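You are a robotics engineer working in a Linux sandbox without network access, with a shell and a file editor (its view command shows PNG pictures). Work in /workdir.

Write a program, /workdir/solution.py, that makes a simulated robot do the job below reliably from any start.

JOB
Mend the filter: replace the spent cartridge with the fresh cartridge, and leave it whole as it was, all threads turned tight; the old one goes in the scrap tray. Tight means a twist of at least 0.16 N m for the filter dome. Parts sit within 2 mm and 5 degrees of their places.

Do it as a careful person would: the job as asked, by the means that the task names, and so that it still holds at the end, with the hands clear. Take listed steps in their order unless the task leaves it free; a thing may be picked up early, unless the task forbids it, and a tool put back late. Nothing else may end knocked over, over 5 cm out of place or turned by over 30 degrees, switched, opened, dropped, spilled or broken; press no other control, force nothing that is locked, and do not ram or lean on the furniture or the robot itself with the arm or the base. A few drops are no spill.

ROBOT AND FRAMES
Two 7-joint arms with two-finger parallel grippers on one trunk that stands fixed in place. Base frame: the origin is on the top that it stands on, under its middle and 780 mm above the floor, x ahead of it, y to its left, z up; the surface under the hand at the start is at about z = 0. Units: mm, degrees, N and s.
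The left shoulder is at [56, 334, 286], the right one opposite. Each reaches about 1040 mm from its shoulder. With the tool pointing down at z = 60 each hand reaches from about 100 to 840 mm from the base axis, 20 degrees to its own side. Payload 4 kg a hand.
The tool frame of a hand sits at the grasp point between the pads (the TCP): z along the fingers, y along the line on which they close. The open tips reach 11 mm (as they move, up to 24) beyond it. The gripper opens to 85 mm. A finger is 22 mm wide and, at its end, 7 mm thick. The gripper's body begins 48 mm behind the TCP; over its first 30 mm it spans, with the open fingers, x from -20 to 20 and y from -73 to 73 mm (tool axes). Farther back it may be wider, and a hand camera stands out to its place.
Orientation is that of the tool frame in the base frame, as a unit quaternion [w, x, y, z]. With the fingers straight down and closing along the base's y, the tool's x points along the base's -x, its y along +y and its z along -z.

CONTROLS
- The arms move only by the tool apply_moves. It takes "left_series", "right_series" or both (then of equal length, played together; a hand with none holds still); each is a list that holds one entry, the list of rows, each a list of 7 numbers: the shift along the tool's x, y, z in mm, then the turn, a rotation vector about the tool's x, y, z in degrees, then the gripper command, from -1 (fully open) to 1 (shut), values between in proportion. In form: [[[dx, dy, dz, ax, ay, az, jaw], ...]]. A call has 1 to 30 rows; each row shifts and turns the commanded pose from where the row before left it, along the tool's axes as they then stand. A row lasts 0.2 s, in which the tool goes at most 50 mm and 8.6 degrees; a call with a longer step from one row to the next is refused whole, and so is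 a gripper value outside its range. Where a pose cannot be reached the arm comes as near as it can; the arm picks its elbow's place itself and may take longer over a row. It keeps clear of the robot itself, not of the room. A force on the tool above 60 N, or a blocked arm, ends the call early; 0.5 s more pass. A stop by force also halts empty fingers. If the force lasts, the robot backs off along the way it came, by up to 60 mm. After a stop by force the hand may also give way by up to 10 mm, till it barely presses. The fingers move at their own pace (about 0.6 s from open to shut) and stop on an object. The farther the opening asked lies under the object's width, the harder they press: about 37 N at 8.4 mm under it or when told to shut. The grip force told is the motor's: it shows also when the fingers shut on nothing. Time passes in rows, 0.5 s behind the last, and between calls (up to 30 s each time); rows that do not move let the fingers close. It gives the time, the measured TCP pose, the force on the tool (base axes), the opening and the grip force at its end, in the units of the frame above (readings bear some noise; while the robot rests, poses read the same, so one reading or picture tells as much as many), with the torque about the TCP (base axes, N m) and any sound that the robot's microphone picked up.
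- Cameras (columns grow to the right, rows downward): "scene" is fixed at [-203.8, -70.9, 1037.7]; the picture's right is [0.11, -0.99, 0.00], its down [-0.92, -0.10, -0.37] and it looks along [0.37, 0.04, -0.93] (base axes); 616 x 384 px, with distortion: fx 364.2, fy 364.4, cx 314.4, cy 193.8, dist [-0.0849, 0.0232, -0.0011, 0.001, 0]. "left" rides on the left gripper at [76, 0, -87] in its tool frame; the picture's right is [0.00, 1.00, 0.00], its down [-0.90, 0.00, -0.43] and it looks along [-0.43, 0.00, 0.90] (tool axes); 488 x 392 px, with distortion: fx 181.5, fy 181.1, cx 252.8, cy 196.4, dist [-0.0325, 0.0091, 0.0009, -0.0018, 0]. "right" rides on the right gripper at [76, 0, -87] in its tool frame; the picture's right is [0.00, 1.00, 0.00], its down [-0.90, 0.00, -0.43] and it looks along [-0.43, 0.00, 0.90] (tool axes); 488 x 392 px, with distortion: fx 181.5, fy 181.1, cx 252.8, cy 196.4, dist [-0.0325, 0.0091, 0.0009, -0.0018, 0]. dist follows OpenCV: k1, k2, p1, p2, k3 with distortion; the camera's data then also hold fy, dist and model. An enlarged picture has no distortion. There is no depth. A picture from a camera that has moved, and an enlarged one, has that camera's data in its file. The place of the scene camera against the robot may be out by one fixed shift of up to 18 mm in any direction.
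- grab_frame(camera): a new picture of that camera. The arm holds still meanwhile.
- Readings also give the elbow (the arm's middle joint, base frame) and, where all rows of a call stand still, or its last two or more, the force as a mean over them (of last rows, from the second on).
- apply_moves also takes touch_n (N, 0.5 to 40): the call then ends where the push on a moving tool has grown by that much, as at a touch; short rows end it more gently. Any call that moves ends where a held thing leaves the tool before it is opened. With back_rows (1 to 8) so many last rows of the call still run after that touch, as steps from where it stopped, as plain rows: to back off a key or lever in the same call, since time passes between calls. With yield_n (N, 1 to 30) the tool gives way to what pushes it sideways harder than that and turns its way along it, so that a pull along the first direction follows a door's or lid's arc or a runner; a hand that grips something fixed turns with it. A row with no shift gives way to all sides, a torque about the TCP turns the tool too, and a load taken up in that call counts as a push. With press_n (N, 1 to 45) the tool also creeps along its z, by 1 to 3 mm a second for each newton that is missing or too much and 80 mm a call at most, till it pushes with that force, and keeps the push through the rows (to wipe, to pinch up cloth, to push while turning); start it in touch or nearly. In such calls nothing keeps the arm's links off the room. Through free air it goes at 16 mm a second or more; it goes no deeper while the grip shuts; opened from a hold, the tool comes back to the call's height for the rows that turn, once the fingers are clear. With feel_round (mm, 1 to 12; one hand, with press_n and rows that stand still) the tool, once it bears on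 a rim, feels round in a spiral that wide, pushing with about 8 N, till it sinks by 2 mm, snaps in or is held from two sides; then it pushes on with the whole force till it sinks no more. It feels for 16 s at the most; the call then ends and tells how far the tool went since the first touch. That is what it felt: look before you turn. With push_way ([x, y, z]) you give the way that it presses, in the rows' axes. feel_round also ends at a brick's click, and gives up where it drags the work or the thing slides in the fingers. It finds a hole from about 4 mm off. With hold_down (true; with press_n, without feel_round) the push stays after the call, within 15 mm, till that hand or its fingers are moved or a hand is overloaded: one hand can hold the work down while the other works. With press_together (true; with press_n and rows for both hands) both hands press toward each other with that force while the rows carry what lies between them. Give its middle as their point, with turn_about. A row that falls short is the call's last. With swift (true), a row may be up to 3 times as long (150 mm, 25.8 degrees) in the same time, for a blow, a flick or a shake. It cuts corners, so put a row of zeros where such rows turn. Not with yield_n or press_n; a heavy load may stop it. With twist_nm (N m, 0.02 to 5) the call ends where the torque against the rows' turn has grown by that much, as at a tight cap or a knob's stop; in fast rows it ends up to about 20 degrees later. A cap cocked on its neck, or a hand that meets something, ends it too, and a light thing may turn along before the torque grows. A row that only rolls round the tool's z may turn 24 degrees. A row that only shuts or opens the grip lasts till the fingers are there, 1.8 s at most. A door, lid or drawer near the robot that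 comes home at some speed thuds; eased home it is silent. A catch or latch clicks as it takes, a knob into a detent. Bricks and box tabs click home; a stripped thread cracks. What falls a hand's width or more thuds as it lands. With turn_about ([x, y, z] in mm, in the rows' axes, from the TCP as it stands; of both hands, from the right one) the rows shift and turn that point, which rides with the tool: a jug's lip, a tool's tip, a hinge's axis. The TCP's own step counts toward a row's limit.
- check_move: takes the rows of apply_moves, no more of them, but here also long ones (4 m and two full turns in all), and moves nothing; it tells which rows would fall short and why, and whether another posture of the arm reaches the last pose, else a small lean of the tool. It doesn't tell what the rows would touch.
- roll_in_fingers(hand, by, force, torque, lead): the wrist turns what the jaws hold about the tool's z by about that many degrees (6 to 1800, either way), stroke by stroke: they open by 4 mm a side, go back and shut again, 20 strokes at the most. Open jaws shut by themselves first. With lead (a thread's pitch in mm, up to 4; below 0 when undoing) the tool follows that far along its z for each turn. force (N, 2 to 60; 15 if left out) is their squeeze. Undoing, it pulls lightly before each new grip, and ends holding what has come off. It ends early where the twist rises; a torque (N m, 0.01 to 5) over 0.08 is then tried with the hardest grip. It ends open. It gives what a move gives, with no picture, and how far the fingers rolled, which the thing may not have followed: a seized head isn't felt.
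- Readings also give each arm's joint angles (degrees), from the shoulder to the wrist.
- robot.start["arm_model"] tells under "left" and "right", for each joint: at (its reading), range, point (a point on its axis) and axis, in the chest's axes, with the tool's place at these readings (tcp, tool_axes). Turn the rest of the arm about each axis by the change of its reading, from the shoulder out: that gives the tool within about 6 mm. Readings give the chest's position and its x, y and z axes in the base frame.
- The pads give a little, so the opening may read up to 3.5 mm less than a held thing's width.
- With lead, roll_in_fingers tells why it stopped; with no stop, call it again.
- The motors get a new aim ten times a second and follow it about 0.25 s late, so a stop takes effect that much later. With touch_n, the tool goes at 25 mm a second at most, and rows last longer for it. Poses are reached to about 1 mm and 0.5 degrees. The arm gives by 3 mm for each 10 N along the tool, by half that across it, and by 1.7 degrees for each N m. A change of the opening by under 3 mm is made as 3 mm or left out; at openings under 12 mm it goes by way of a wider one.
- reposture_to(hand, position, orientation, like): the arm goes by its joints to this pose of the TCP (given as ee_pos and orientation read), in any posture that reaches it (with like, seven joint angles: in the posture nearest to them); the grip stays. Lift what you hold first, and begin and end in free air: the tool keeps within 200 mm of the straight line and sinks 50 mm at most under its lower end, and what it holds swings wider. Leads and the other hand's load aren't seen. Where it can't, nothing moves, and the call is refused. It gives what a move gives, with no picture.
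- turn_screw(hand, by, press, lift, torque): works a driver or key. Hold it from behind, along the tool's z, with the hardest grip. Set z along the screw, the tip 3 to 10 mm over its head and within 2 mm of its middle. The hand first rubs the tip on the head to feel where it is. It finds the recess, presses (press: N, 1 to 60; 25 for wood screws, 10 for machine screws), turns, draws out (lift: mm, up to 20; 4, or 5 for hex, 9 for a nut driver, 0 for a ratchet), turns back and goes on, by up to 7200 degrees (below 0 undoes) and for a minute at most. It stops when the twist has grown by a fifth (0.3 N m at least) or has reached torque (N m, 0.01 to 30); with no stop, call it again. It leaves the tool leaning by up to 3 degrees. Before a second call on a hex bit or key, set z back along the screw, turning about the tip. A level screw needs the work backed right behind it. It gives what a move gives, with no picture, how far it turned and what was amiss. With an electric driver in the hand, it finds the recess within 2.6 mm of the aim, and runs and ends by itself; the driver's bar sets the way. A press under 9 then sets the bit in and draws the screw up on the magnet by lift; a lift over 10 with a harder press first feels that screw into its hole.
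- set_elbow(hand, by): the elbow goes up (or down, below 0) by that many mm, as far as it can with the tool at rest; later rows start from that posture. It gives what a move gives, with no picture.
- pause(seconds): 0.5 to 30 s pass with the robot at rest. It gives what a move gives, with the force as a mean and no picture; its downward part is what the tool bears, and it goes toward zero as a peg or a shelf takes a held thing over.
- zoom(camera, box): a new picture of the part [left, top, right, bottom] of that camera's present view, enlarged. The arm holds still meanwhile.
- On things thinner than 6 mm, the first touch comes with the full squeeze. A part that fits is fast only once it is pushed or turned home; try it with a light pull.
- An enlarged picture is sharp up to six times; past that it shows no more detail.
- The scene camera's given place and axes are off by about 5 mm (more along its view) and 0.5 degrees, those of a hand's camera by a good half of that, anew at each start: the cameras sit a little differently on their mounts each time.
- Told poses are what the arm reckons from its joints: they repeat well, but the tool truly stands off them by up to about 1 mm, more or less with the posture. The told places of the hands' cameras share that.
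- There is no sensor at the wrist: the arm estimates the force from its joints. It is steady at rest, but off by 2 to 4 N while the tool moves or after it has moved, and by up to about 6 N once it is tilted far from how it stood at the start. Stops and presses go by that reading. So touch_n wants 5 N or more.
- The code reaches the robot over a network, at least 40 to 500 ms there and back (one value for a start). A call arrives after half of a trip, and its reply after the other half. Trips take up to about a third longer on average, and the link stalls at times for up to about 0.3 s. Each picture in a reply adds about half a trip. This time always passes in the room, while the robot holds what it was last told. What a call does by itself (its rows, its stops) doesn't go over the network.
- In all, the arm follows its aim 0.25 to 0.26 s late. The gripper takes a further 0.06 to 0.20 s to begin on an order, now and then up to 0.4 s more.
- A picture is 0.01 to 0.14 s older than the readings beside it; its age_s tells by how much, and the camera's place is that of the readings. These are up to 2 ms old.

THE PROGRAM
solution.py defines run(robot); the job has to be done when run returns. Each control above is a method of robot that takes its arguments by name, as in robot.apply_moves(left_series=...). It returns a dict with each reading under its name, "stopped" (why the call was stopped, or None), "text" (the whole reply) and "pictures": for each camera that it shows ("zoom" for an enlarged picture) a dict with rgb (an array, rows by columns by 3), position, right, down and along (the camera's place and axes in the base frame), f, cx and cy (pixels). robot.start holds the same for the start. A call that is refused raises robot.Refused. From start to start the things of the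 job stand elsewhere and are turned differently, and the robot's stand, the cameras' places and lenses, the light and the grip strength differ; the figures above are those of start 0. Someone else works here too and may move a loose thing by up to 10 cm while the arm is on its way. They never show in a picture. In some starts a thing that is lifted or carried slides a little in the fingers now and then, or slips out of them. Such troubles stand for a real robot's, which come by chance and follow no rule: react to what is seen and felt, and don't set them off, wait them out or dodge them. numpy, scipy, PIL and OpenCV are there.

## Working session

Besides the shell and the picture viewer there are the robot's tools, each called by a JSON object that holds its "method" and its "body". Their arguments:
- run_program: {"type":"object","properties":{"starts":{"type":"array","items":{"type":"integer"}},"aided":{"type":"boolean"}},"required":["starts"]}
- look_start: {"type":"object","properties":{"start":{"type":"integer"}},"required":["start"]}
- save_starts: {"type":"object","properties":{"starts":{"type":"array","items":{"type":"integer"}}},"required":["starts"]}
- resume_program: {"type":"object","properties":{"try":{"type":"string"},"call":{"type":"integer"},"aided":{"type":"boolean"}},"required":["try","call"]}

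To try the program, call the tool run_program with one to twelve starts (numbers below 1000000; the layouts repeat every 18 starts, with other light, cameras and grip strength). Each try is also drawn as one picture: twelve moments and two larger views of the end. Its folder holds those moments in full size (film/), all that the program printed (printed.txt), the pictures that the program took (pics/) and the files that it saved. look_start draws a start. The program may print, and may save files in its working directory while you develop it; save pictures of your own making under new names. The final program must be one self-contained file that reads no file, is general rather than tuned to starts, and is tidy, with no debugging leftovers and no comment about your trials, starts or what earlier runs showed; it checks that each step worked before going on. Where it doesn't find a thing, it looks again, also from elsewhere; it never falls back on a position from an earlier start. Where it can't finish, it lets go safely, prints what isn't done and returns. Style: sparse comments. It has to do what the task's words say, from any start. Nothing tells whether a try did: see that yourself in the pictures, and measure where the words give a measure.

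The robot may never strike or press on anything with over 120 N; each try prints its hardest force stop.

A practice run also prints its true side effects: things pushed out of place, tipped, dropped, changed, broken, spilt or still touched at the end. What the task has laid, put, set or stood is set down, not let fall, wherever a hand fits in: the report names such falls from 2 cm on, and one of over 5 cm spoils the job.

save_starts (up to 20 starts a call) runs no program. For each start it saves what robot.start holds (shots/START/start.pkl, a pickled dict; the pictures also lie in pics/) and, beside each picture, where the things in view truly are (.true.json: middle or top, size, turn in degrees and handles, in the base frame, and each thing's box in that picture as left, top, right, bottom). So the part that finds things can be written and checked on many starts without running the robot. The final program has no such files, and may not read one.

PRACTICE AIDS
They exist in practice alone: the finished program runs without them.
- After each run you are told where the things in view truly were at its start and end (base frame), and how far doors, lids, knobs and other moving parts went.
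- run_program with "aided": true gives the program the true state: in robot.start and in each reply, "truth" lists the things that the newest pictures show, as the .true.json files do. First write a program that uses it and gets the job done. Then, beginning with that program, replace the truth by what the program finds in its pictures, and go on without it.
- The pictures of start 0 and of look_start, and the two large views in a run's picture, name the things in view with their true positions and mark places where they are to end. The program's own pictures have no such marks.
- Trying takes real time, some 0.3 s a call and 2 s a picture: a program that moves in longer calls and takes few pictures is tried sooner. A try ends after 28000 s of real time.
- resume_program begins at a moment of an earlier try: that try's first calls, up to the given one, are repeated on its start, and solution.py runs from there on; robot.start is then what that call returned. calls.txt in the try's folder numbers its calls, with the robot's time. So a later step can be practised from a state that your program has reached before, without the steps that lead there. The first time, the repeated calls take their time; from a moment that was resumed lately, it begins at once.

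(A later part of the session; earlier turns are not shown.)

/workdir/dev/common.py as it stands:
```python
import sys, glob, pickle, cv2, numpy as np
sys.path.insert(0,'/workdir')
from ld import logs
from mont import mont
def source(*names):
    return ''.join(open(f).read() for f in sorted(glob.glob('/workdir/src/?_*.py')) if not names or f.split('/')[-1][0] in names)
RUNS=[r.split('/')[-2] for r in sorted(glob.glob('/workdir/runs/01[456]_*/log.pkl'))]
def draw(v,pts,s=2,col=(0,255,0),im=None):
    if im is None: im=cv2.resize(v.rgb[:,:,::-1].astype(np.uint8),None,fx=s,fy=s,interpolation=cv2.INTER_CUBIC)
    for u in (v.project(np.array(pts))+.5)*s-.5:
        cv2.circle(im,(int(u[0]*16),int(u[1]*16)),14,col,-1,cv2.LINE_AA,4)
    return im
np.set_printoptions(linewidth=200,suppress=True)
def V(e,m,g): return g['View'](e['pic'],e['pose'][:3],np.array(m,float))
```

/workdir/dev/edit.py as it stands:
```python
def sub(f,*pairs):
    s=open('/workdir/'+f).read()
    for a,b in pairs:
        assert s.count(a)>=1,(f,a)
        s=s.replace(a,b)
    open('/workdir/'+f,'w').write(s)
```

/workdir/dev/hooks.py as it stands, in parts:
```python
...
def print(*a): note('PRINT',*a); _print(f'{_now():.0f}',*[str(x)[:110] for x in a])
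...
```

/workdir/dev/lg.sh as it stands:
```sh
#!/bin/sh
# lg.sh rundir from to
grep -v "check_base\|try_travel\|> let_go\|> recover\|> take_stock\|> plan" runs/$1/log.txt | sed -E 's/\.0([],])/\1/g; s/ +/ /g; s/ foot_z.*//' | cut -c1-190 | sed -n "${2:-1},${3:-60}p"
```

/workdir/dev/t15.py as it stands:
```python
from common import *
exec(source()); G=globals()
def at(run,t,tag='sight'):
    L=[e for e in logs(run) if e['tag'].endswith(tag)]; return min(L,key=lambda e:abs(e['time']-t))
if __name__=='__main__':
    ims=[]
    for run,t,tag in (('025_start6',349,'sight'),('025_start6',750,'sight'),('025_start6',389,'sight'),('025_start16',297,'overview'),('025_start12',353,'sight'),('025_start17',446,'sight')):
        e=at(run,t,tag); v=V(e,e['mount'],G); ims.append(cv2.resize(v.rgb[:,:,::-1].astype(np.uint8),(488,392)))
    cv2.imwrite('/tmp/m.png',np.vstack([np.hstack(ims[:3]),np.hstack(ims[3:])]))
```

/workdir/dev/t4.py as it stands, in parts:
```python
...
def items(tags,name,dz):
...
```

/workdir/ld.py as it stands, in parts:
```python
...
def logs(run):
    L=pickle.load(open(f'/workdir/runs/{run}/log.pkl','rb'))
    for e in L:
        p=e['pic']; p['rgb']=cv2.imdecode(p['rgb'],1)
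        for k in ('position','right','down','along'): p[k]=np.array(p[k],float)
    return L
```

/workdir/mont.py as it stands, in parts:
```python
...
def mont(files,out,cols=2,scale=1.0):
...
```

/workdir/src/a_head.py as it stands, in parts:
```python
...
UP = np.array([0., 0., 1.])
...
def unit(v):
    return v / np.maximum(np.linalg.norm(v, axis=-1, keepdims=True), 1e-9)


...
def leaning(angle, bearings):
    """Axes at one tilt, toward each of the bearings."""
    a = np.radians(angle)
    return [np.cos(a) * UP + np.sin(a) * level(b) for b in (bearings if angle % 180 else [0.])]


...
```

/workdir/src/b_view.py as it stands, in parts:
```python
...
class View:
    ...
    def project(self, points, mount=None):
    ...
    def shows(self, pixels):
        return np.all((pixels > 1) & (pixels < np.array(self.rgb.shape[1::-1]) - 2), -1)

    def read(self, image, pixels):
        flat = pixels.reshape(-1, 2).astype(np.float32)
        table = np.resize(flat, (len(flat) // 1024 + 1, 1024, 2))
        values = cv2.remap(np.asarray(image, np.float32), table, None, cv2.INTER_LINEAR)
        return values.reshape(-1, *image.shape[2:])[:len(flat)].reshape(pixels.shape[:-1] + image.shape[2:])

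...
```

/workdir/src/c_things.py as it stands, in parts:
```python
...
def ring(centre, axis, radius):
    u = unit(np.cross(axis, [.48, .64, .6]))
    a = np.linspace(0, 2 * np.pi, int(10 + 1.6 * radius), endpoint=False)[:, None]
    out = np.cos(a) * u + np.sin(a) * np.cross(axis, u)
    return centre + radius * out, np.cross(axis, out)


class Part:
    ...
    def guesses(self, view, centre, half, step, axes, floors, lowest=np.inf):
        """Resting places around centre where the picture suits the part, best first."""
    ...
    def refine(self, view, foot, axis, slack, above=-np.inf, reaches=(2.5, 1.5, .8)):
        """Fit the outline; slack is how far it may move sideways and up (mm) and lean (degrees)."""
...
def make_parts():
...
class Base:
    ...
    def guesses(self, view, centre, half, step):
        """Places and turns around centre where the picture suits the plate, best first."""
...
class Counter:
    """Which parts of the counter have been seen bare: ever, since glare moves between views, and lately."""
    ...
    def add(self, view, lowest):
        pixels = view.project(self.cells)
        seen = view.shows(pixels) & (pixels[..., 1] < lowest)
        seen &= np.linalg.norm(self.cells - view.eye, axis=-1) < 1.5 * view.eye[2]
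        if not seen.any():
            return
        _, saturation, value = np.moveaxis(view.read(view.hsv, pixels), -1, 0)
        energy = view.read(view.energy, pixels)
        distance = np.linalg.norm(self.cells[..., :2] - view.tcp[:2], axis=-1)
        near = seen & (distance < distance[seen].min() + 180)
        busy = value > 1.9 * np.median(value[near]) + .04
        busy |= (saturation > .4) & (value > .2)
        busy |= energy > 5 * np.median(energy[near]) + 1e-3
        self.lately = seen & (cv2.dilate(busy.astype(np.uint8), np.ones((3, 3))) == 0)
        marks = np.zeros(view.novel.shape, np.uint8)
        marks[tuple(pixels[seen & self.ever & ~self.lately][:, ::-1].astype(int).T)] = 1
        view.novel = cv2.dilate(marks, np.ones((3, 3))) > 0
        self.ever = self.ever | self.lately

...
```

```bash
cd /workdir && grep -n "DROPPED" runs/026_start5/log.txt; dev/lg.sh 026_start5 1 400 | grep -A70 DROPPED | grep -v "sight.* = (-" | head -50
```

```text
159:  590   DROPPED dome [169.6, -33.0, 122.0]
 590 DROPPED dome [169.6, -33, 122]
 590 PRINT Setback: the dome slipped out of the fingers (on purpose)
 599 - sight brass [117.6, -4.8, 77] [0, 0, 1] = (0.26, [118.3, -5.4, 77], [0, 0, 1]) TRUE mid [117, -5, 89] tilt 0
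 601 > search dome
 857 - sight dome [189.7, -150, 28] [0.87, 0.5, -0.03] = (0.04, [187.6, -151.1, 28], [0.87, 0.49, -0.03]) TRUE mid [247, -127, 44] tilt 71
 862 > take dome seat
 862 < plan = (aside, [257.7, -111.8, 31.8, 0, -45, -150.8], load(slant -47 foot [54.1 -0. 59.5])) 
 874 PRINT Setback: the dome is not where it was seen
 888 - sight brass [117.5, -4.8, 77] [0, 0, 1] = (0.26, [117.9, -5.7, 77], [0, 0, 1]) TRUE mid [117, -5, 89] tilt 0
 890 > search dome
 1051 - sight dome [197.7, -139.2, 28] [0.87, 0.5, -0.03] = (0.10, [201.5, -145.7, 28], [0.81, 0.58, -0.03]) TRUE mid [249, -111, 26] tilt 92
 1054 > take dome seat
 1054 < plan = (aside, [266.9, -99.2, 31.8, 0, -45, -144.6], load(slant -47 foot [54.1 -0. 59.5])) 
 1064 - sight dome [201.5, -145.7, 28] [0.81, 0.58, -0.03] False = (0.15, [200.6, -145.1, 28], [0.82, 0.57, -0.03]) TRUE mid [249, -111, 26] tilt 92
 1078 - feel [266.6, -99.3, 31.8, 0, -45, -145.3] 10 5 = True [272, -96, 37.9, -0.4, -44.6, -145] F [0.6, 2.8, -1]
 1078 PRINT Setback: the fingers missed the dome
 1092 - sight brass [117.3, -4.8, 77] [0, 0, 1] = (0.25, [117.7, -5.8, 77], [0, 0, 1]) TRUE mid [117, -5, 89] tilt 0
```

```bash
cd /workdir && dev/lg.sh 026_start6 1 400 | grep -A90 DROPPED | grep -v "sight.* = (-" | head -44; grep -n "Setback" runs/026_start6/log.txt | cut -c1-100
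```

```text
 340 DROPPED spent [81.7, 98.3, 57.5]
 340 PRINT Setback: the spent cartridge slipped out of the fingers (on purpose)
 348 > search spent
 357 - sight spent [102.6, 118.5, 16] [-1, 0, 0] = (0.35, [101, 116.9, 16], [-1, 0.07, 0]) TRUE mid [70, 119, 16] tilt 91
 361 > take spent tray
 361 > shove spent
 372 - feel [91.1, 155.3, 28, 0, 0, 84.3] 7 5 = False [90.9, 155.3, 27.9, 0, 0, 84.4] F [2.4, -1.2, 0.5]
 375 - feel [64.1, 108.6, 28, 0, 0, 84.3] 8 5 = False [64.8, 108.8, 28.1, 0, -0.2, 84.3] F [2.4, -0.6, -0.6]
 378 PRINT Setback: neither hand could take the spent cartridge where it was
 385 > search spent
 398 - sight spent [93.2, 78.4, 16] [-1, 0, 0] = (0.27, [92.1, 74.8, 16], [-0.99, 0.12, 0]) TRUE mid [60, 78, 16] tilt 90
 398 > take spent tray
 398 check_move: right hand would fall short: row 6, 7, 8 (row 6: the arm would meet the robot's body; short by 12.0 mm and 0.0 degrees; another posture of the arm reaches the last pose)
 409 - swing (450, -470, 380) (-20, 14, 0, 74, 0, 92) = None j [-21, 13, -2, 77, 0, 89, 19] [450.2, -470, 380.1, 0, 0, 0]
 415 - swing (150, 0, 380) (70, 5, 0, 88, 0, 87) = None j [65, 4, -9, 88, 0, 87, -75] [150.1, -0.1, 380.3, -0.1, -0.1, 0]
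 415 > calibrate
 435 mount left [-1.9, 1.1, -3.3, 0.2, -0, -0] 0.91 [115.9, -5.8, 0] -89.8
 435 check_move: left hand would fall short: row 7, 8, 9, 10 (row 7: joint 1 at its end (1 is at the shoulder); short by 151.0 mm and 0.0 degrees; another posture of the arm reaches the last
 435 check_move: left hand would fall short: row 7, 8, 9, 10, 11, 12, 13 (row 7: joint 1 at its end (1 is at the shoulder); short by 151.0 mm and 0.0 degrees; another posture of the arm reac
 455 - swing (450, 470, 380) (-20, 14, 0, 74, 0, 92) = None j [-18, 13, 2, 77, 0, 89, 20] [449.6, 470.5, 379.9, 0.2, 0, -0.1]
 461 - swing (150, 0, 380) (70, 5, 0, 88, 0, 87) = None j [63, 4, -11, 88, 0, 87, -75] [149.7, 0.2, 380.2, -0.1, 0, -0]
 461 check_move: right hand would fall short: row 6, 7, 8, 9, 10, 11, 12 (row 6: the arm would meet the robot's body; short by 7.0 mm and 0.0 degrees; another posture of the arm reaches the 
 461 > shove spent
 461 PRINT Setback: neither hand could take the spent cartridge where it was
 472 > search spent
 486 - sight spent [93.3, 78.2, 16] [-1, 0, 0] = (0.27, [91.9, 74.7, 16], [-0.99, 0.12, 0]) TRUE mid [60, 78, 16] tilt 90
 486 > take spent tray
 486 check_move: right hand would fall short: row 6, 7, 8 (row 6: the arm would meet the robot's body; short by 12.0 mm and 0.0 degrees; another posture of the arm reaches the last pose)
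 498 - swing (450, -470, 380) (-20, 14, 0, 74, 0, 92) = None j [-18, 13, 1, 77, 0, 89, 20] [449.8, -470.2, 379.5, 0.1, 0.2, 0.1]
 504 - swing (150, 0, 380) (70, 5, 0, 88, 0, 87) = None j [63, 4, -12, 88, 0, 86, -75] [149.6, 0, 380.2, -0.3, 0.1, -0.1]
 504 check_move: left hand would fall short: row 7, 8, 9 (row 7: the arm would meet the robot's body; short by 8.0 mm and 0.0 degrees; another posture of the arm reaches the last pose)
 521 - swing (450, 470, 380) (-20, 14, 0, 74, 0, 92) = None j [-18, 13, 1, 77, 0, 88, 20] [449.7, 470, 379.6, 0.1, -0.1, -0]
 528 - swing (150, 0, 380) (70, 5, 0, 88, 0, 87) = None j [64, 4, -11, 88, 0, 87, -75] [150.3, -0.2, 380.2, 0.1, 0.1, 0.2]
 528 check_move: right hand would fall short: row 6, 7, 8, 9, 10, 11, 12, 13 (row 6: the arm would meet the robot's body; short by 7.0 mm and 0.0 degrees; another posture of the arm reaches 
 528 > shove spent
 528 PRINT Setback: neither hand could take the spent cartridge where it was
 538 > search spent
 549 - sight spent [29.2, 78.8, 16] [1, 0, 0] = (0.24, [92.1, 74.7, 16], [-0.99, 0.13, 0]) TRUE mid [60, 78, 16] tilt 90
 571 - sight spent [32.1, 87.3, 16] [0.97, -0.26, 0] = (0.22, [92.7, 75, 16], [-0.99, 0.12, 0]) TRUE mid [60, 78, 16] tilt 90
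 581 - sight spent [59.3, 78.3, 0] [0, 0, 1] = (0.26, [91.1, 73.9, 16], [-0.99, 0.13, 0]) TRUE mid [60, 78, 16] tilt 90
 584 - sight spent [76.6, 75.9, 0] [0, 0, 1] = (0.05, [99.3, 73.1, 34], [-0.99, 0.17, 0]) TRUE mid [60, 78, 16] tilt 90
 589 - sight spent [65.8, -160.6, 16] [1, 0, 0] = (0.08, [65, -159.8, 16], [1, -0.01, 0]) TRUE mid [60, 78, 16] tilt 90
 591 - sight spent [31.9, 87.4, 16] [0.97, -0.26, 0] = (0.21, [91, 74, 16], [-0.99, 0.13, 0]) TRUE mid [60, 78, 16] tilt 90
 591 > take spent tray
99:  340 PRINT Setback: the spent cartridge slipped out of the fingers (on purpose)
118:  378 PRINT Setback: neither hand could take the spent cartridge where it was
151:  461 PRINT Setback: neither hand could take the spent cartridge where it was
176:  528 PRINT Setback: neither hand could take the spent cartridge where it was
209:  620 PRINT Setback: the spent cartridge is not where it was seen
245:  720 PRINT Setback: the spent cartridge is not where it was seen
279:  817 PRINT Setback: neither hand could take the spent cartridge where it was
320:  925 PRINT Setback: neither hand could take the spent cartridge where it was
368: 1036 PRINT Setback: neither hand could take the spent cartridge where it was
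401: 1108 PRINT Setback: the spent cartridge is not where it was seen
443: 1217 PRINT Setback: neither hand could take the spent cartridge where it was
483: 1318 PRINT Setback: neither hand could take the spent cartridge where it was
520: 1408 PRINT Setback: the spent cartridge is not where it was seen
559: 1517 PRINT Setback: the spent cartridge is not where it was seen
599: 1617 PRINT Setback: the spent cartridge is not where it was seen
645: 1739 PRINT Setback: neither hand could take the spent cartridge where it was
```

```bash
cd /workdir/dev && cat > t20.py <<'EOF'
from t15 import *
from scipy import ndimage
import time
out=[]
for run in ('026_start16','026_start5'):
    L=[e for e in logs(run) if e['tag'].endswith('overview')]
    c=Counter(); seen=set()
    vox=np.stack(np.meshgrid(np.arange(-50,551,10.),np.arange(-400,401,10.),np.arange(5,260,10.),indexing='ij'),-1)
    free=np.zeros(vox.shape[:3],bool)
    for e in L:
        key=tuple((e['pose'][[0,1,5]]/20).round())
        if key in seen or e['side']!='right': continue
        seen.add(key)
        v=V(e,e['mount'],G); c.add(v,v.project(v.tcp-25*UP)[1]-5)
        hit=v.eye+(vox-v.eye)/(1-vox[...,2:]/v.eye[2]).clip(.05)
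        idx=np.rint((hit[...,:2]-c.cells[0,0,:2])/c.STEP).astype(int).clip(0,len(c.cells)-1)
        free|=c.lately[idx[...,0],idx[...,1]]
    print(run,len(seen),[tuple(int(20*x) for x in k) for k in seen])
    H=np.where(~free,vox[...,2]+5,0)
    top=np.where(free.all(-1),0,np.argmax(np.cumsum(~free,-1),-1)*10+10)
    im=cv2.applyColorMap(top.astype(np.uint8),cv2.COLORMAP_JET)[::-1,::-1]
    im=cv2.resize(im,None,fx=8,fy=8,interpolation=cv2.INTER_NEAREST)
    ev=c.ever[np.ix_(np.arange(99,301),np.arange(66,335))][::-1,::-1]
    out+= [im,cv2.resize(cv2.cvtColor(ev.astype(np.uint8)*255,cv2.COLOR_GRAY2BGR),im.shape[1::-1],interpolation=cv2.INTER_NEAREST)]
mont(out,'/tmp/m.png',2)
EOF
python t20.py
```

```text
026_start16 31 [(180, 60, 80), (140, -120, 40), (120, 0, 0), (180, -60, -60), (140, 0, 0), (120, 120, -40), (160, 60, 80), (160, -60, -60), (220, -100, -60), (120, -120, 40), (120, -100, 60), (140, 120, -60), (320, 0, 0), (320, -220, 0), (320, 220, 0), (180, 60, 60), (120, 120, -60), (180, -60, -80), (120, 100, -40), (160, 60, 60), (160, -60, -80), (140, 100, -40), (500, 0, 0), (180, -120, 120), (120, -100, 40), (120, 0, 20), (120, 0, -20), (140, -120, 60), (120, 100, -60), (140, 100, -60), (120, -120, 60)]
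026_start5 22 [(140, 120, -40), (140, -120, 40), (120, 0, 0), (180, -60, -60), (140, 0, 0), (160, 60, 80), (120, -120, 40), (120, -100, 60), (140, 120, -60), (320, 0, 0), (320, -220, 0), (320, 220, 0), (140, -100, 60), (180, -60, -80), (120, 100, -40), (160, -60, -80), (140, 100, -40), (500, 0, 0), (120, 0, 20), (140, -120, 60), (120, 100, -60), (120, -120, 60)]
```

View /tmp/m.png

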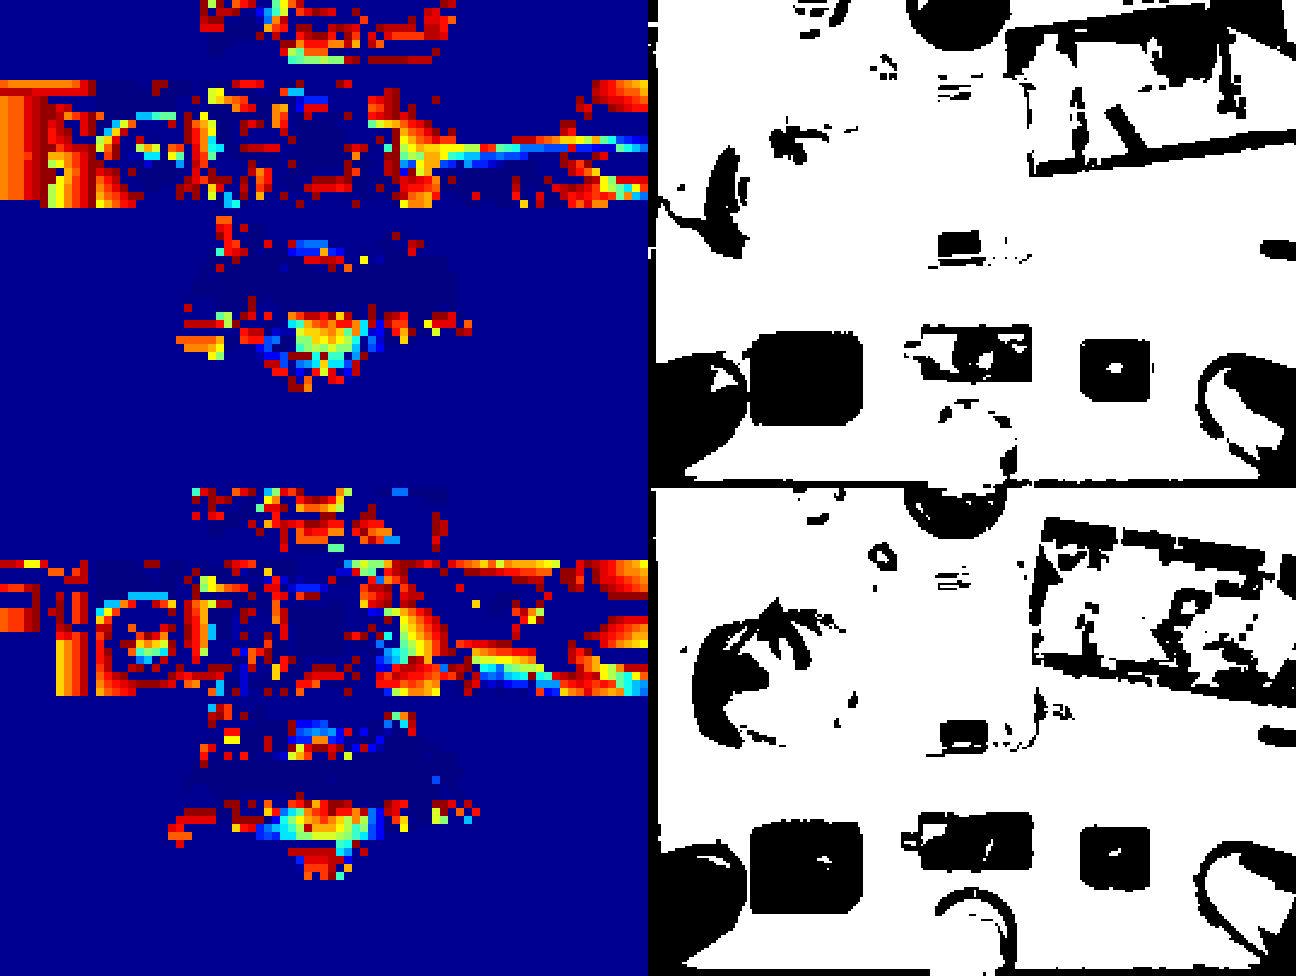

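```bash
cd /workdir/dev && python - <<'EOF'
from edit import sub
sub('src/c_things.py',
("""        if not seen.any():
            return
        _, saturation, value = np.moveaxis(view.read(view.hsv, pixels), -1, 0)
        energy = view.read(view.energy, pixels)
        distance = np.linalg.norm(self.cells[..., :2] - view.tcp[:2], axis=-1)
        near = seen & (distance < distance[seen].min() + 180)
        busy = value > 1.9 * np.median(value[near]) + .04
        busy |= (saturation > .4) & (value > .2)
        busy |= energy > 5 * np.median(energy[near]) + 1e-3
""","""        sample = seen & (self.ever if self.ever.any() else np.linalg.norm(self.cells[..., :2] - view.tcp[:2], axis=-1) < 200)
        if sample.sum() < 500:
            return
        _, saturation, value = np.moveaxis(view.read(view.hsv, pixels), -1, 0)
        energy = view.read(view.energy, pixels)
        busy = value > 1.9 * np.percentile(value[sample], 40) + .04
        busy |= (saturation > .4) & (value > .2)
        busy |= energy > 5 * np.median(energy[sample]) + 1e-3
"""))
EOF
sed -i 's/top=np.where(free.all(-1),0,np.argmax(np.cumsum(~free,-1),-1)\*10+10)/top=np.minimum(np.argmax(np.r_["-1",free,np.ones(free.shape[:2]+(1,),bool)],-1)*10,250)/' t20.py
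sed -i 's/if key in seen or/if len(seen)>=9 and 0 or key in seen or/; s/print(run,len(seen),.*/print(run,len(seen))/' t20.py; python t20.py
```

```text
026_start16 31
026_start5 22
```

View /tmp/m.png

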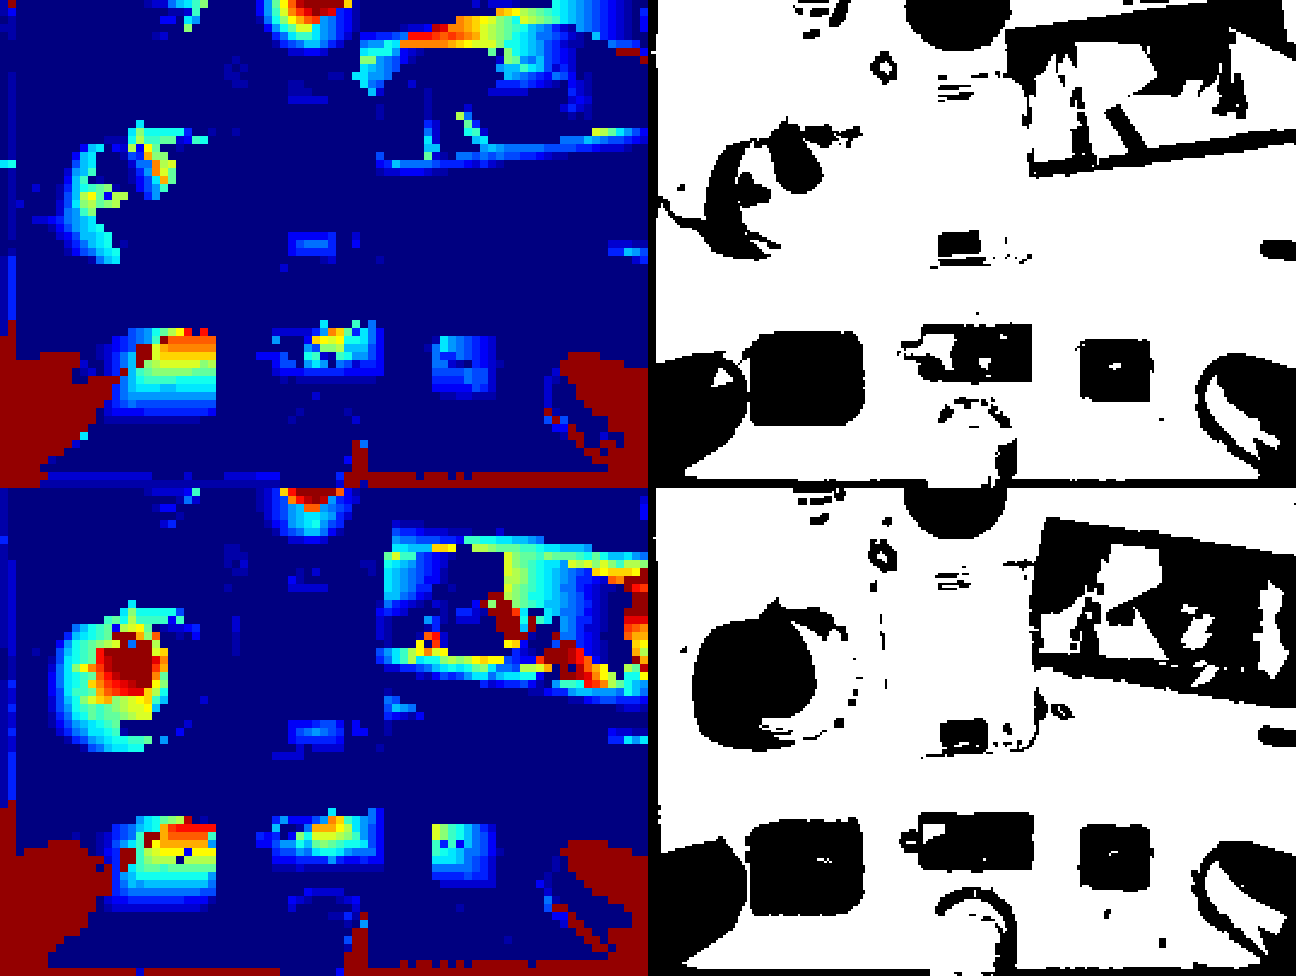

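```bash
cd /workdir/dev && cat > t21.py <<'EOF'
from t15 import *
out=[]
run=sys.argv[1]
L=[e for e in logs(run) if e['tag'].endswith('overview')]
c=Counter(); seen=set()
for e in L:
    key=tuple((e['pose'][[0,1,5]]/60).round())
    if key in seen or e['side']!='right': continue
    seen.add(key)
    v=V(e,e['mount'],G); c.add(v,v.project(v.tcp-25*UP)[1]-5)
    im=v.rgb[:,:,::-1].astype(np.uint8).copy()
    px=v.project(c.cells[::3,::3][c.lately[::3,::3]]).astype(int); px=px[v.shows(px)]
    im[px[:,1],px[:,0]]=(0,255,0)
    cv2.putText(im,f"{e['time']:.0f} {e['pose'][[0,1,5]].round()}",(5,385),0,.5,(0,255,255))
    out.append(im)
mont(out[:9],'/tmp/m.png',3)
EOF
python t21.py 026_start16
```

```text
(no output)
```

View /tmp/m.png

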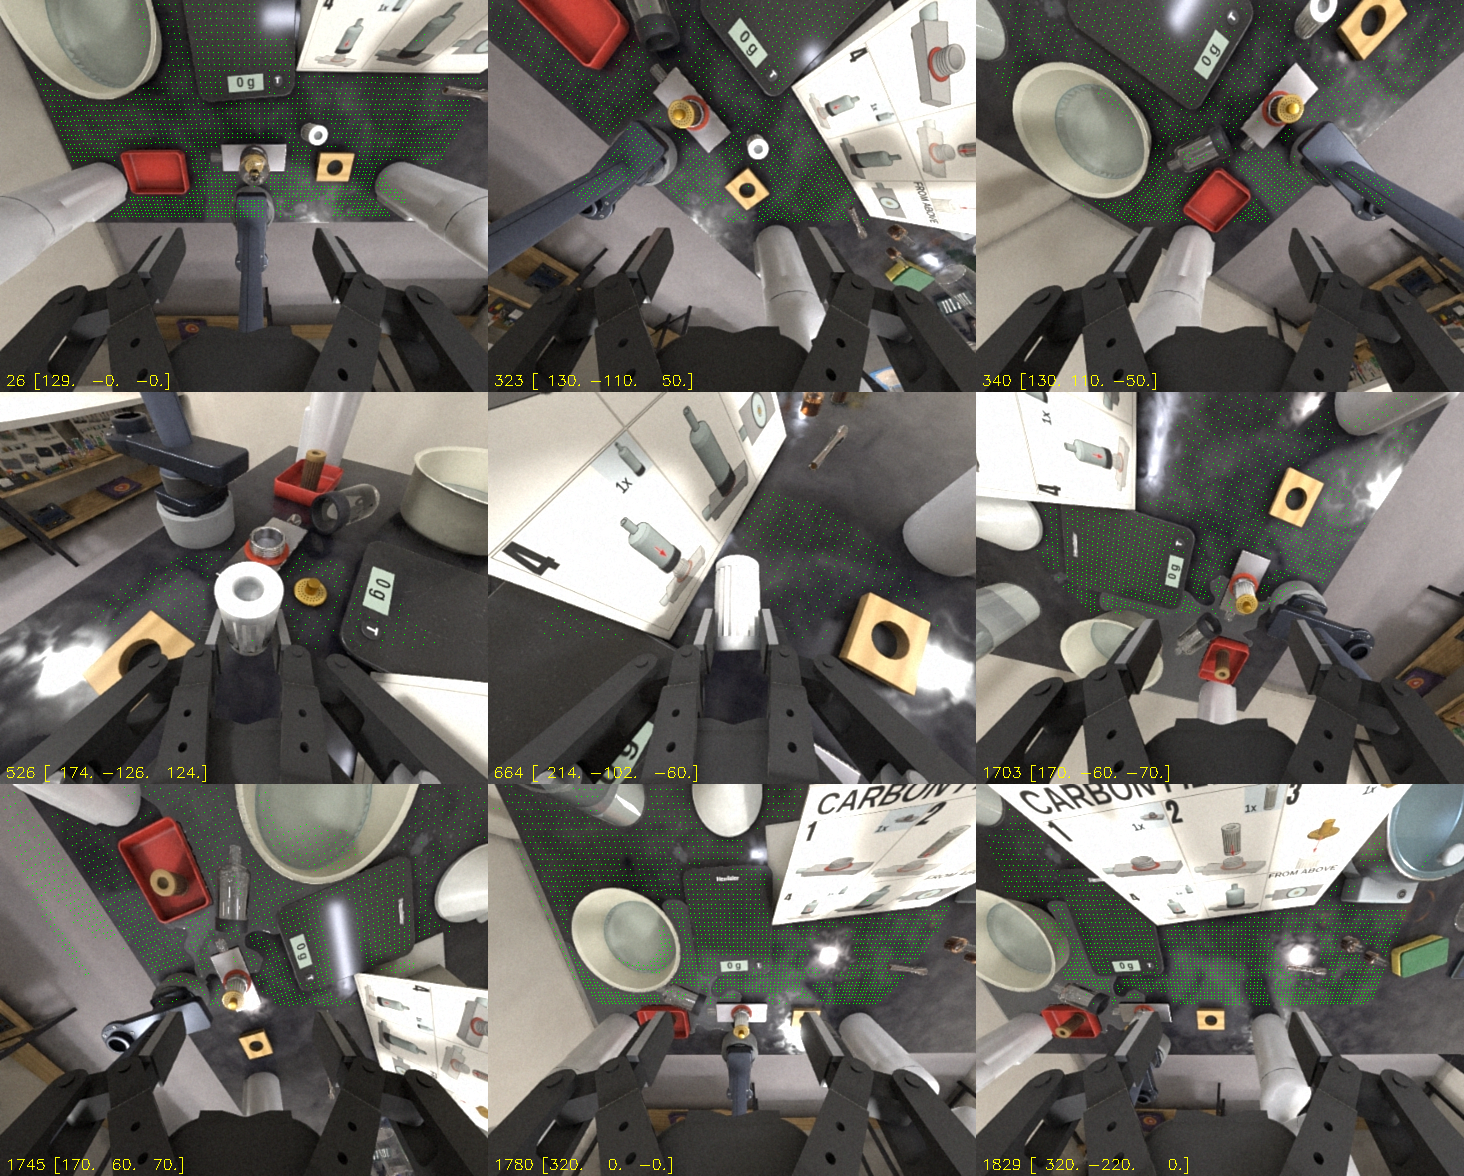

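```bash
cd /workdir/dev && cat > t22.py <<'EOF'
from t15 import *
runs=[r.split('/')[-2] for r in sorted(glob.glob('/workdir/runs/02[0456]_*/log.pkl'))]
c0=Counter(); C=c0.cells
bowl=np.linalg.norm(C[...,:2]-(320,220),axis=-1)<70
leaf=(C[...,0]>310)&(C[...,0]<400)&(C[...,1]>-380)&(C[...,1]<-110)
good=((C[...,0]>165)&(C[...,0]<215)&(abs(C[...,1]-30)<50))|((C[...,0]>165)&(C[...,0]<250)&(abs(C[...,1]+280)<50))
rows=[]
for run in runs:
    seenk=set(); ever=None
    for e in logs(run):
        if not e['tag'].endswith('overview') or abs(e['pose'][4])>5: continue
        key=tuple((e['pose'][[0,1,5]]/60).round())
        if key in seenk or (run=='026_start16' and e['time']>1200): continue
        seenk.add(key)
        v=V(e,e['mount'],G); px=v.project(C)
        seen=v.shows(px)&(px[...,1]<v.project(v.tcp-25*UP)[1]-5)&(np.linalg.norm(C-v.eye,axis=-1)<1.5*v.eye[2])
        val=v.read(v.hsv,px)[...,2]
        if ever is None:
            c=Counter(); c.add(v,v.project(v.tcp-25*UP)[1]-5); ever=c.ever
        s=seen&ever
        if s.sum()<500: continue
        f=lambda m,p:np.percentile(val[m&seen],p) if (m&seen).sum()>30 else np.nan
        rows.append((run[4:],*e['pose'][[0,1,2,5]].round(),f(ever,25),f(ever,50),f(good,50),f(good,90),f(bowl,5),f(bowl,30),f(leaf,10)))
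A=np.array([r[5:] for r in rows]); print(len(A))
for name,ref in (('p25',A[:,0]),('p50',A[:,1])):
    print(name,np.nanpercentile(ref,[0,50,100]).round(2))
    for k,n in enumerate(('good50','good90','bowl5','bowl30','leaf10')): print('  ',n,np.nanpercentile(A[:,2+k]/ref,[0,5,25,50,75,95,100]).round(2),np.nanpercentile(A[:,2+k],[0,5,50,95,100]).round(2))
EOF
python t22.py
```

```text
63
p25 [0.13 0.17 0.23]
   good50 [0.94 0.96 0.99 1.03 1.08 1.32 1.55] [0.14 0.15 0.18 0.24 0.32]
   good90 [1.09 1.1  1.16 1.2  1.31 1.86 3.22] [0.16 0.17 0.21 0.36 0.55]
   bowl5 [0.56 0.98 2.02 2.14 2.19 2.28 2.38] [0.09 0.19 0.37 0.42 0.45]
   bowl30 [1.71 1.95 2.46 2.58 2.62 2.74 2.79] [0.3  0.35 0.44 0.52 0.53]
   leaf10 [1.05 1.55 2.62 2.73 2.95 3.57 3.89] [0.22 0.29 0.45 0.59 0.76]
p50 [0.15 0.2  0.27]
   good50 [0.75 0.8  0.85 0.9  0.91 1.03 1.28] [0.14 0.15 0.18 0.24 0.32]
   good90 [0.95 0.95 1.   1.02 1.1  1.54 2.6 ] [0.16 0.17 0.21 0.36 0.55]
   bowl5 [0.48 0.8  1.71 1.81 1.89 1.96 1.97] [0.09 0.19 0.37 0.42 0.45]
   bowl30 [1.38 1.63 2.09 2.18 2.26 2.3  2.4 ] [0.3  0.35 0.44 0.52 0.53]
   leaf10 [0.85 1.3  2.23 2.35 2.53 2.91 3.22] [0.22 0.29 0.45 0.59 0.76]
```

```bash
cd /workdir/dev && python - <<'EOF'
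from edit import sub
sub('src/c_things.py',("busy = value > 1.9 * np.percentile(value[sample], 40) + .04","busy = value > 1.75 * np.percentile(value[sample], 25)"))
EOF
cat > t20.py <<'EOF'
from t15 import *
out=[]
for run in ('026_start16','026_start5','026_start6'):
    L=[e for e in logs(run) if e['tag'].endswith('overview')]
    c=Counter(); seen=set()
    vox=np.stack(np.meshgrid(np.arange(-50,551,10.),np.arange(-400,401,10.),np.arange(5,260,10.),indexing='ij'),-1)
    free=np.zeros(vox.shape[:3],int)
    for e in L:
        key=tuple((e['pose'][[0,1,5]]/60).round())
        if key in seen or e['side']!='right' or abs(e['pose'][4])>5: continue
        seen.add(key)
        v=V(e,e['mount'],G); c.add(v,v.project(v.tcp-25*UP)[1]-5)
        hit=v.eye+(vox-v.eye)/(1-vox[...,2:]/v.eye[2]).clip(.05)
        idx=np.rint((hit[...,:2]-c.cells[0,0,:2])/c.STEP).astype(int).clip(0,len(c.cells)-1)
        free+=c.lately[idx[...,0],idx[...,1]]
    print(run,len(seen))
    for n in (1,2):
        top=np.minimum(np.argmax(np.r_["-1",free>=n,np.ones(free.shape[:2]+(1,),bool)],-1)*10,250)
        im=cv2.applyColorMap(top.astype(np.uint8),cv2.COLORMAP_JET)[::-1,::-1]
        out.append(cv2.resize(im,None,fx=5,fy=5,interpolation=cv2.INTER_NEAREST))
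    ev=c.ever[np.ix_(np.arange(99,301),np.arange(66,335))][::-1,::-1]
    out+= [cv2.resize(cv2.cvtColor(ev.astype(np.uint8)*255,cv2.COLOR_GRAY2BGR),out[-1].shape[1::-1],interpolation=cv2.INTER_NEAREST)]
mont(out,'/tmp/m.png',3)
EOF
python t20.py
```

```text
026_start16 9
026_start5 9
026_start6 4
```

View /tmp/m.png

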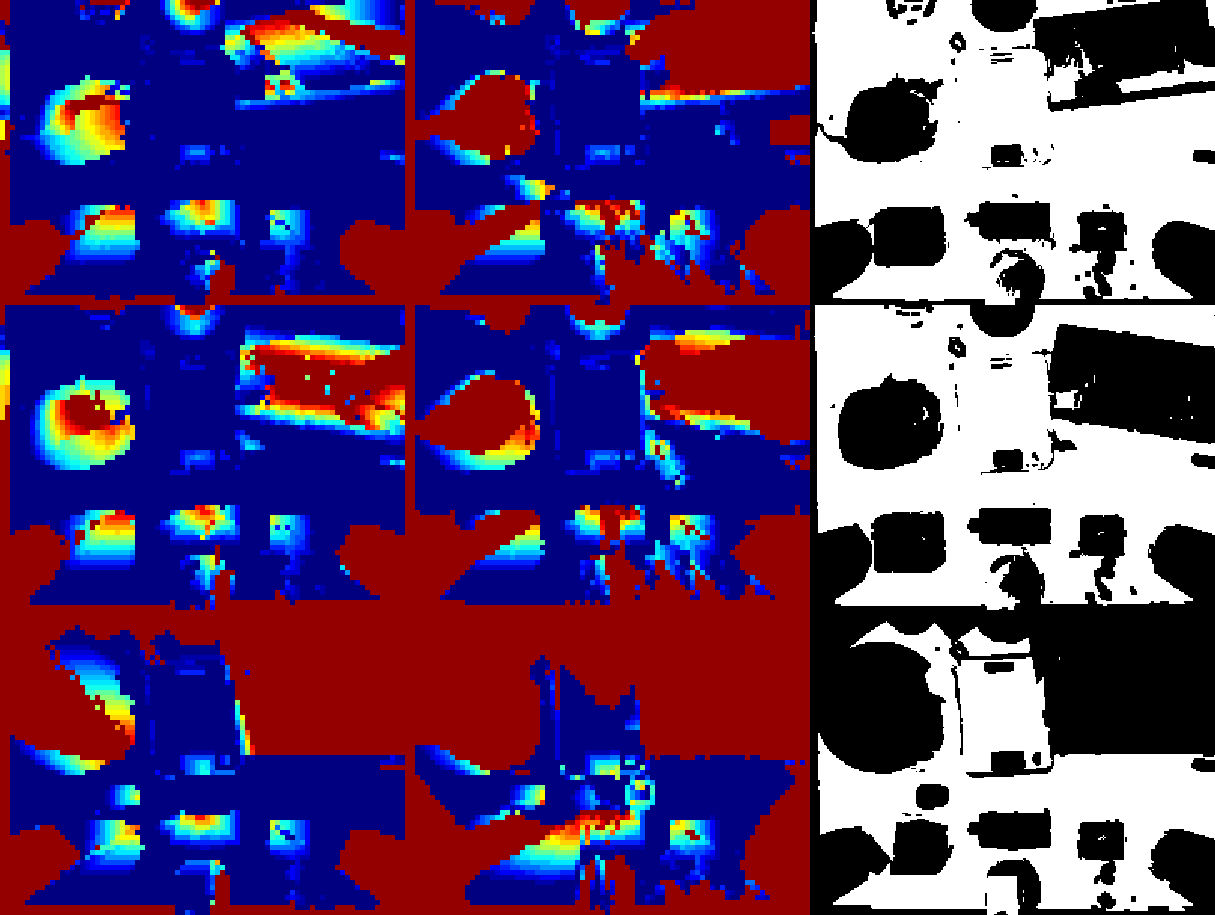

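```bash
cd /workdir/dev && cat > t23.py <<'EOF'
from t15 import *
runs=[r.split('/')[-2] for r in sorted(glob.glob('/workdir/runs/02[0456]_*/log.pkl'))]
P=make_parts(); res={}
for run in runs:
    n=0
    for e in logs(run):
        if not e['tag'].endswith('sight') or n>25: continue
        for part in P[2:]:
            tr=e['truth'].get(part.name)
            if not tr or np.linalg.norm(np.array(tr['centre'])-e['args'][0])>22 or e['args'][1]>52: continue
            if abs(e['args'][1]-(.45*62+22))>.1: continue
            v=V(e,e['mount'],G); mid=np.array(tr['centre'],float); n+=1
            if tr['tilt']<5: cands=[(mid-31*UP,UP)]
            elif abs(tr['tilt']-90)<5:
                g=part.guesses(v,mid,3,1.2,leaning(90,np.arange(0,180,6.)),lambda _:(mid[2]-16,)); cands=[x[1:] for x in g[:1]]
            else: continue
            for f,a in cands:
                s,f,a=part.refine(v,f,a,(3,.5,1.))
                if s<.35: continue
                for end,out in ((f,-a),(f+62*a,a)):
                    c=unit(v.eye-end)@out
                    if c>.1:
                        i,o=(np.mean(v.read(v.hsv[...,2],v.project(ring(end,a,r)[0]))) for r in (5.5,11.5))
                        res.setdefault((part.name,tr['tilt']>45),[]).append((round(i/o,2),round(c,2),run[2:],int(e['time'])))
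for k,r in res.items():
    r.sort(); print(k,len(r)); print([(float(a),float(b)) for a,b,*_ in r] if k[1] else (np.percentile([x[0] for x in r],[0,5,50,95,100]),r[-3:]))
EOF
python t23.py
```

```text
('fresh cartridge', False) 120
(array([0.40000001, 0.4995    , 0.60000002, 0.79000002, 0.88999999]), [(np.float32(0.86), np.float64(0.64), '6_start16', 705), (np.float32(0.87), np.float64(0.64), '6_start16', 501), (np.float32(0.89), np.float64(0.33), '6_start16', 688)])
('spent cartridge', False) 94
(array([0.27000001, 0.34999999, 0.41999999, 1.06349998, 1.08000004]), [(np.float32(1.08), np.float64(0.95), '6_start14', 617), (np.float32(1.08), np.float64(0.95), '6_start14', 626), (np.float32(1.08), np.float64(0.95), '6_start14', 634)])
('spent cartridge', True) 39
[(0.9700000286102295, 0.79), (0.9800000190734863, 0.79), (0.9800000190734863, 0.79), (0.9900000095367432, 0.33), (0.9900000095367432, 0.59), (0.9900000095367432, 0.8), (0.9900000095367432, 0.83), (1.0, 0.25), (1.0, 0.25), (1.0, 0.26), (1.0, 0.26), (1.0, 0.28), (1.0, 0.33), (1.0, 0.33), (1.0, 0.33), (1.0, 0.59), (1.0, 0.59), (1.0, 0.6), (1.0099999904632568, 0.26), (1.0099999904632568, 0.27), (1.0099999904632568, 0.31), (1.0099999904632568, 0.78), (1.0199999809265137, 0.25), (1.0199999809265137, 0.25), (1.0199999809265137, 0.25), (1.0199999809265137, 0.25), (1.0199999809265137, 0.26), (1.0199999809265137, 0.26), (1.0199999809265137, 0.3), (1.0199999809265137, 0.3), (1.0199999809265137, 0.3), (1.0199999809265137, 0.3), (1.0199999809265137, 0.3), (1.0299999713897705, 0.25), (1.0299999713897705, 0.25), (1.0299999713897705, 0.25), (1.0299999713897705, 0.31), (1.0399999618530273, 0.26), (1.0700000524520874, 0.61)]
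('fresh cartridge', True) 8
[(0.8700000047683716, 0.71), (0.949999988079071, 0.29), (0.9700000286102295, 0.11), (0.9900000095367432, 0.11), (1.0099999904632568, 0.3), (1.0299999713897705, 0.31), (1.1200000047683716, 0.33), (1.2599999904632568, 0.24)]
```

```bash
cd /workdir && grep -h "sight brass" runs/025_start12/log.txt runs/025_start14/log.txt | sed -E 's/.*TRUE/TRUE/; s/ foot_z.*//' | uniq -c | head; grep -h "sight fresh" runs/026_start7/log.txt runs/026_start17/log.txt  runs/025_start7/log.txt runs/025_start17/log.txt | sed -E 's/.*TRUE/TRUE/; s/ foot_z.*//' | uniq -c | head -30
```

```text
      1 TRUE mid [117.0, -5.0, 89.0] tilt 0
      5 TRUE mid [172.0, -3.0, 13.0] tilt 127
      1 TRUE mid [117.0, -5.0, 89.0] tilt 0
      2 TRUE mid [187.0, -35.0, 12.0] tilt 0
      6 TRUE mid [164.0, -30.0, 13.0] tilt 29
      1 TRUE mid [117.0, -5.0, 89.0] tilt 0
      2 TRUE mid [168.0, -108.0, 31.0] tilt 0
      5 TRUE mid [133.0, -55.0, 49.0] tilt 0
      1 TRUE mid [117.0, -4.0, 53.0] tilt 0
      2 TRUE mid [187.0, -33.0, 31.0] tilt 0
      4 TRUE mid [132.0, -11.0, 69.0] tilt 0
      1 TRUE mid [117.0, -5.0, 53.0] tilt 0
      2 TRUE mid [168.0, -108.0, 31.0] tilt 0
      8 TRUE mid [188.0, -113.0, 16.0] tilt 91
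      2 TRUE mid [97.0, -94.0, 31.0] tilt 0
      1 TRUE mid [118.0, -5.0, 53.0] tilt 0
      2 TRUE mid [187.0, -33.0, 31.0] tilt 0
     15 TRUE mid [130.0, -11.0, 69.0] tilt 0
```

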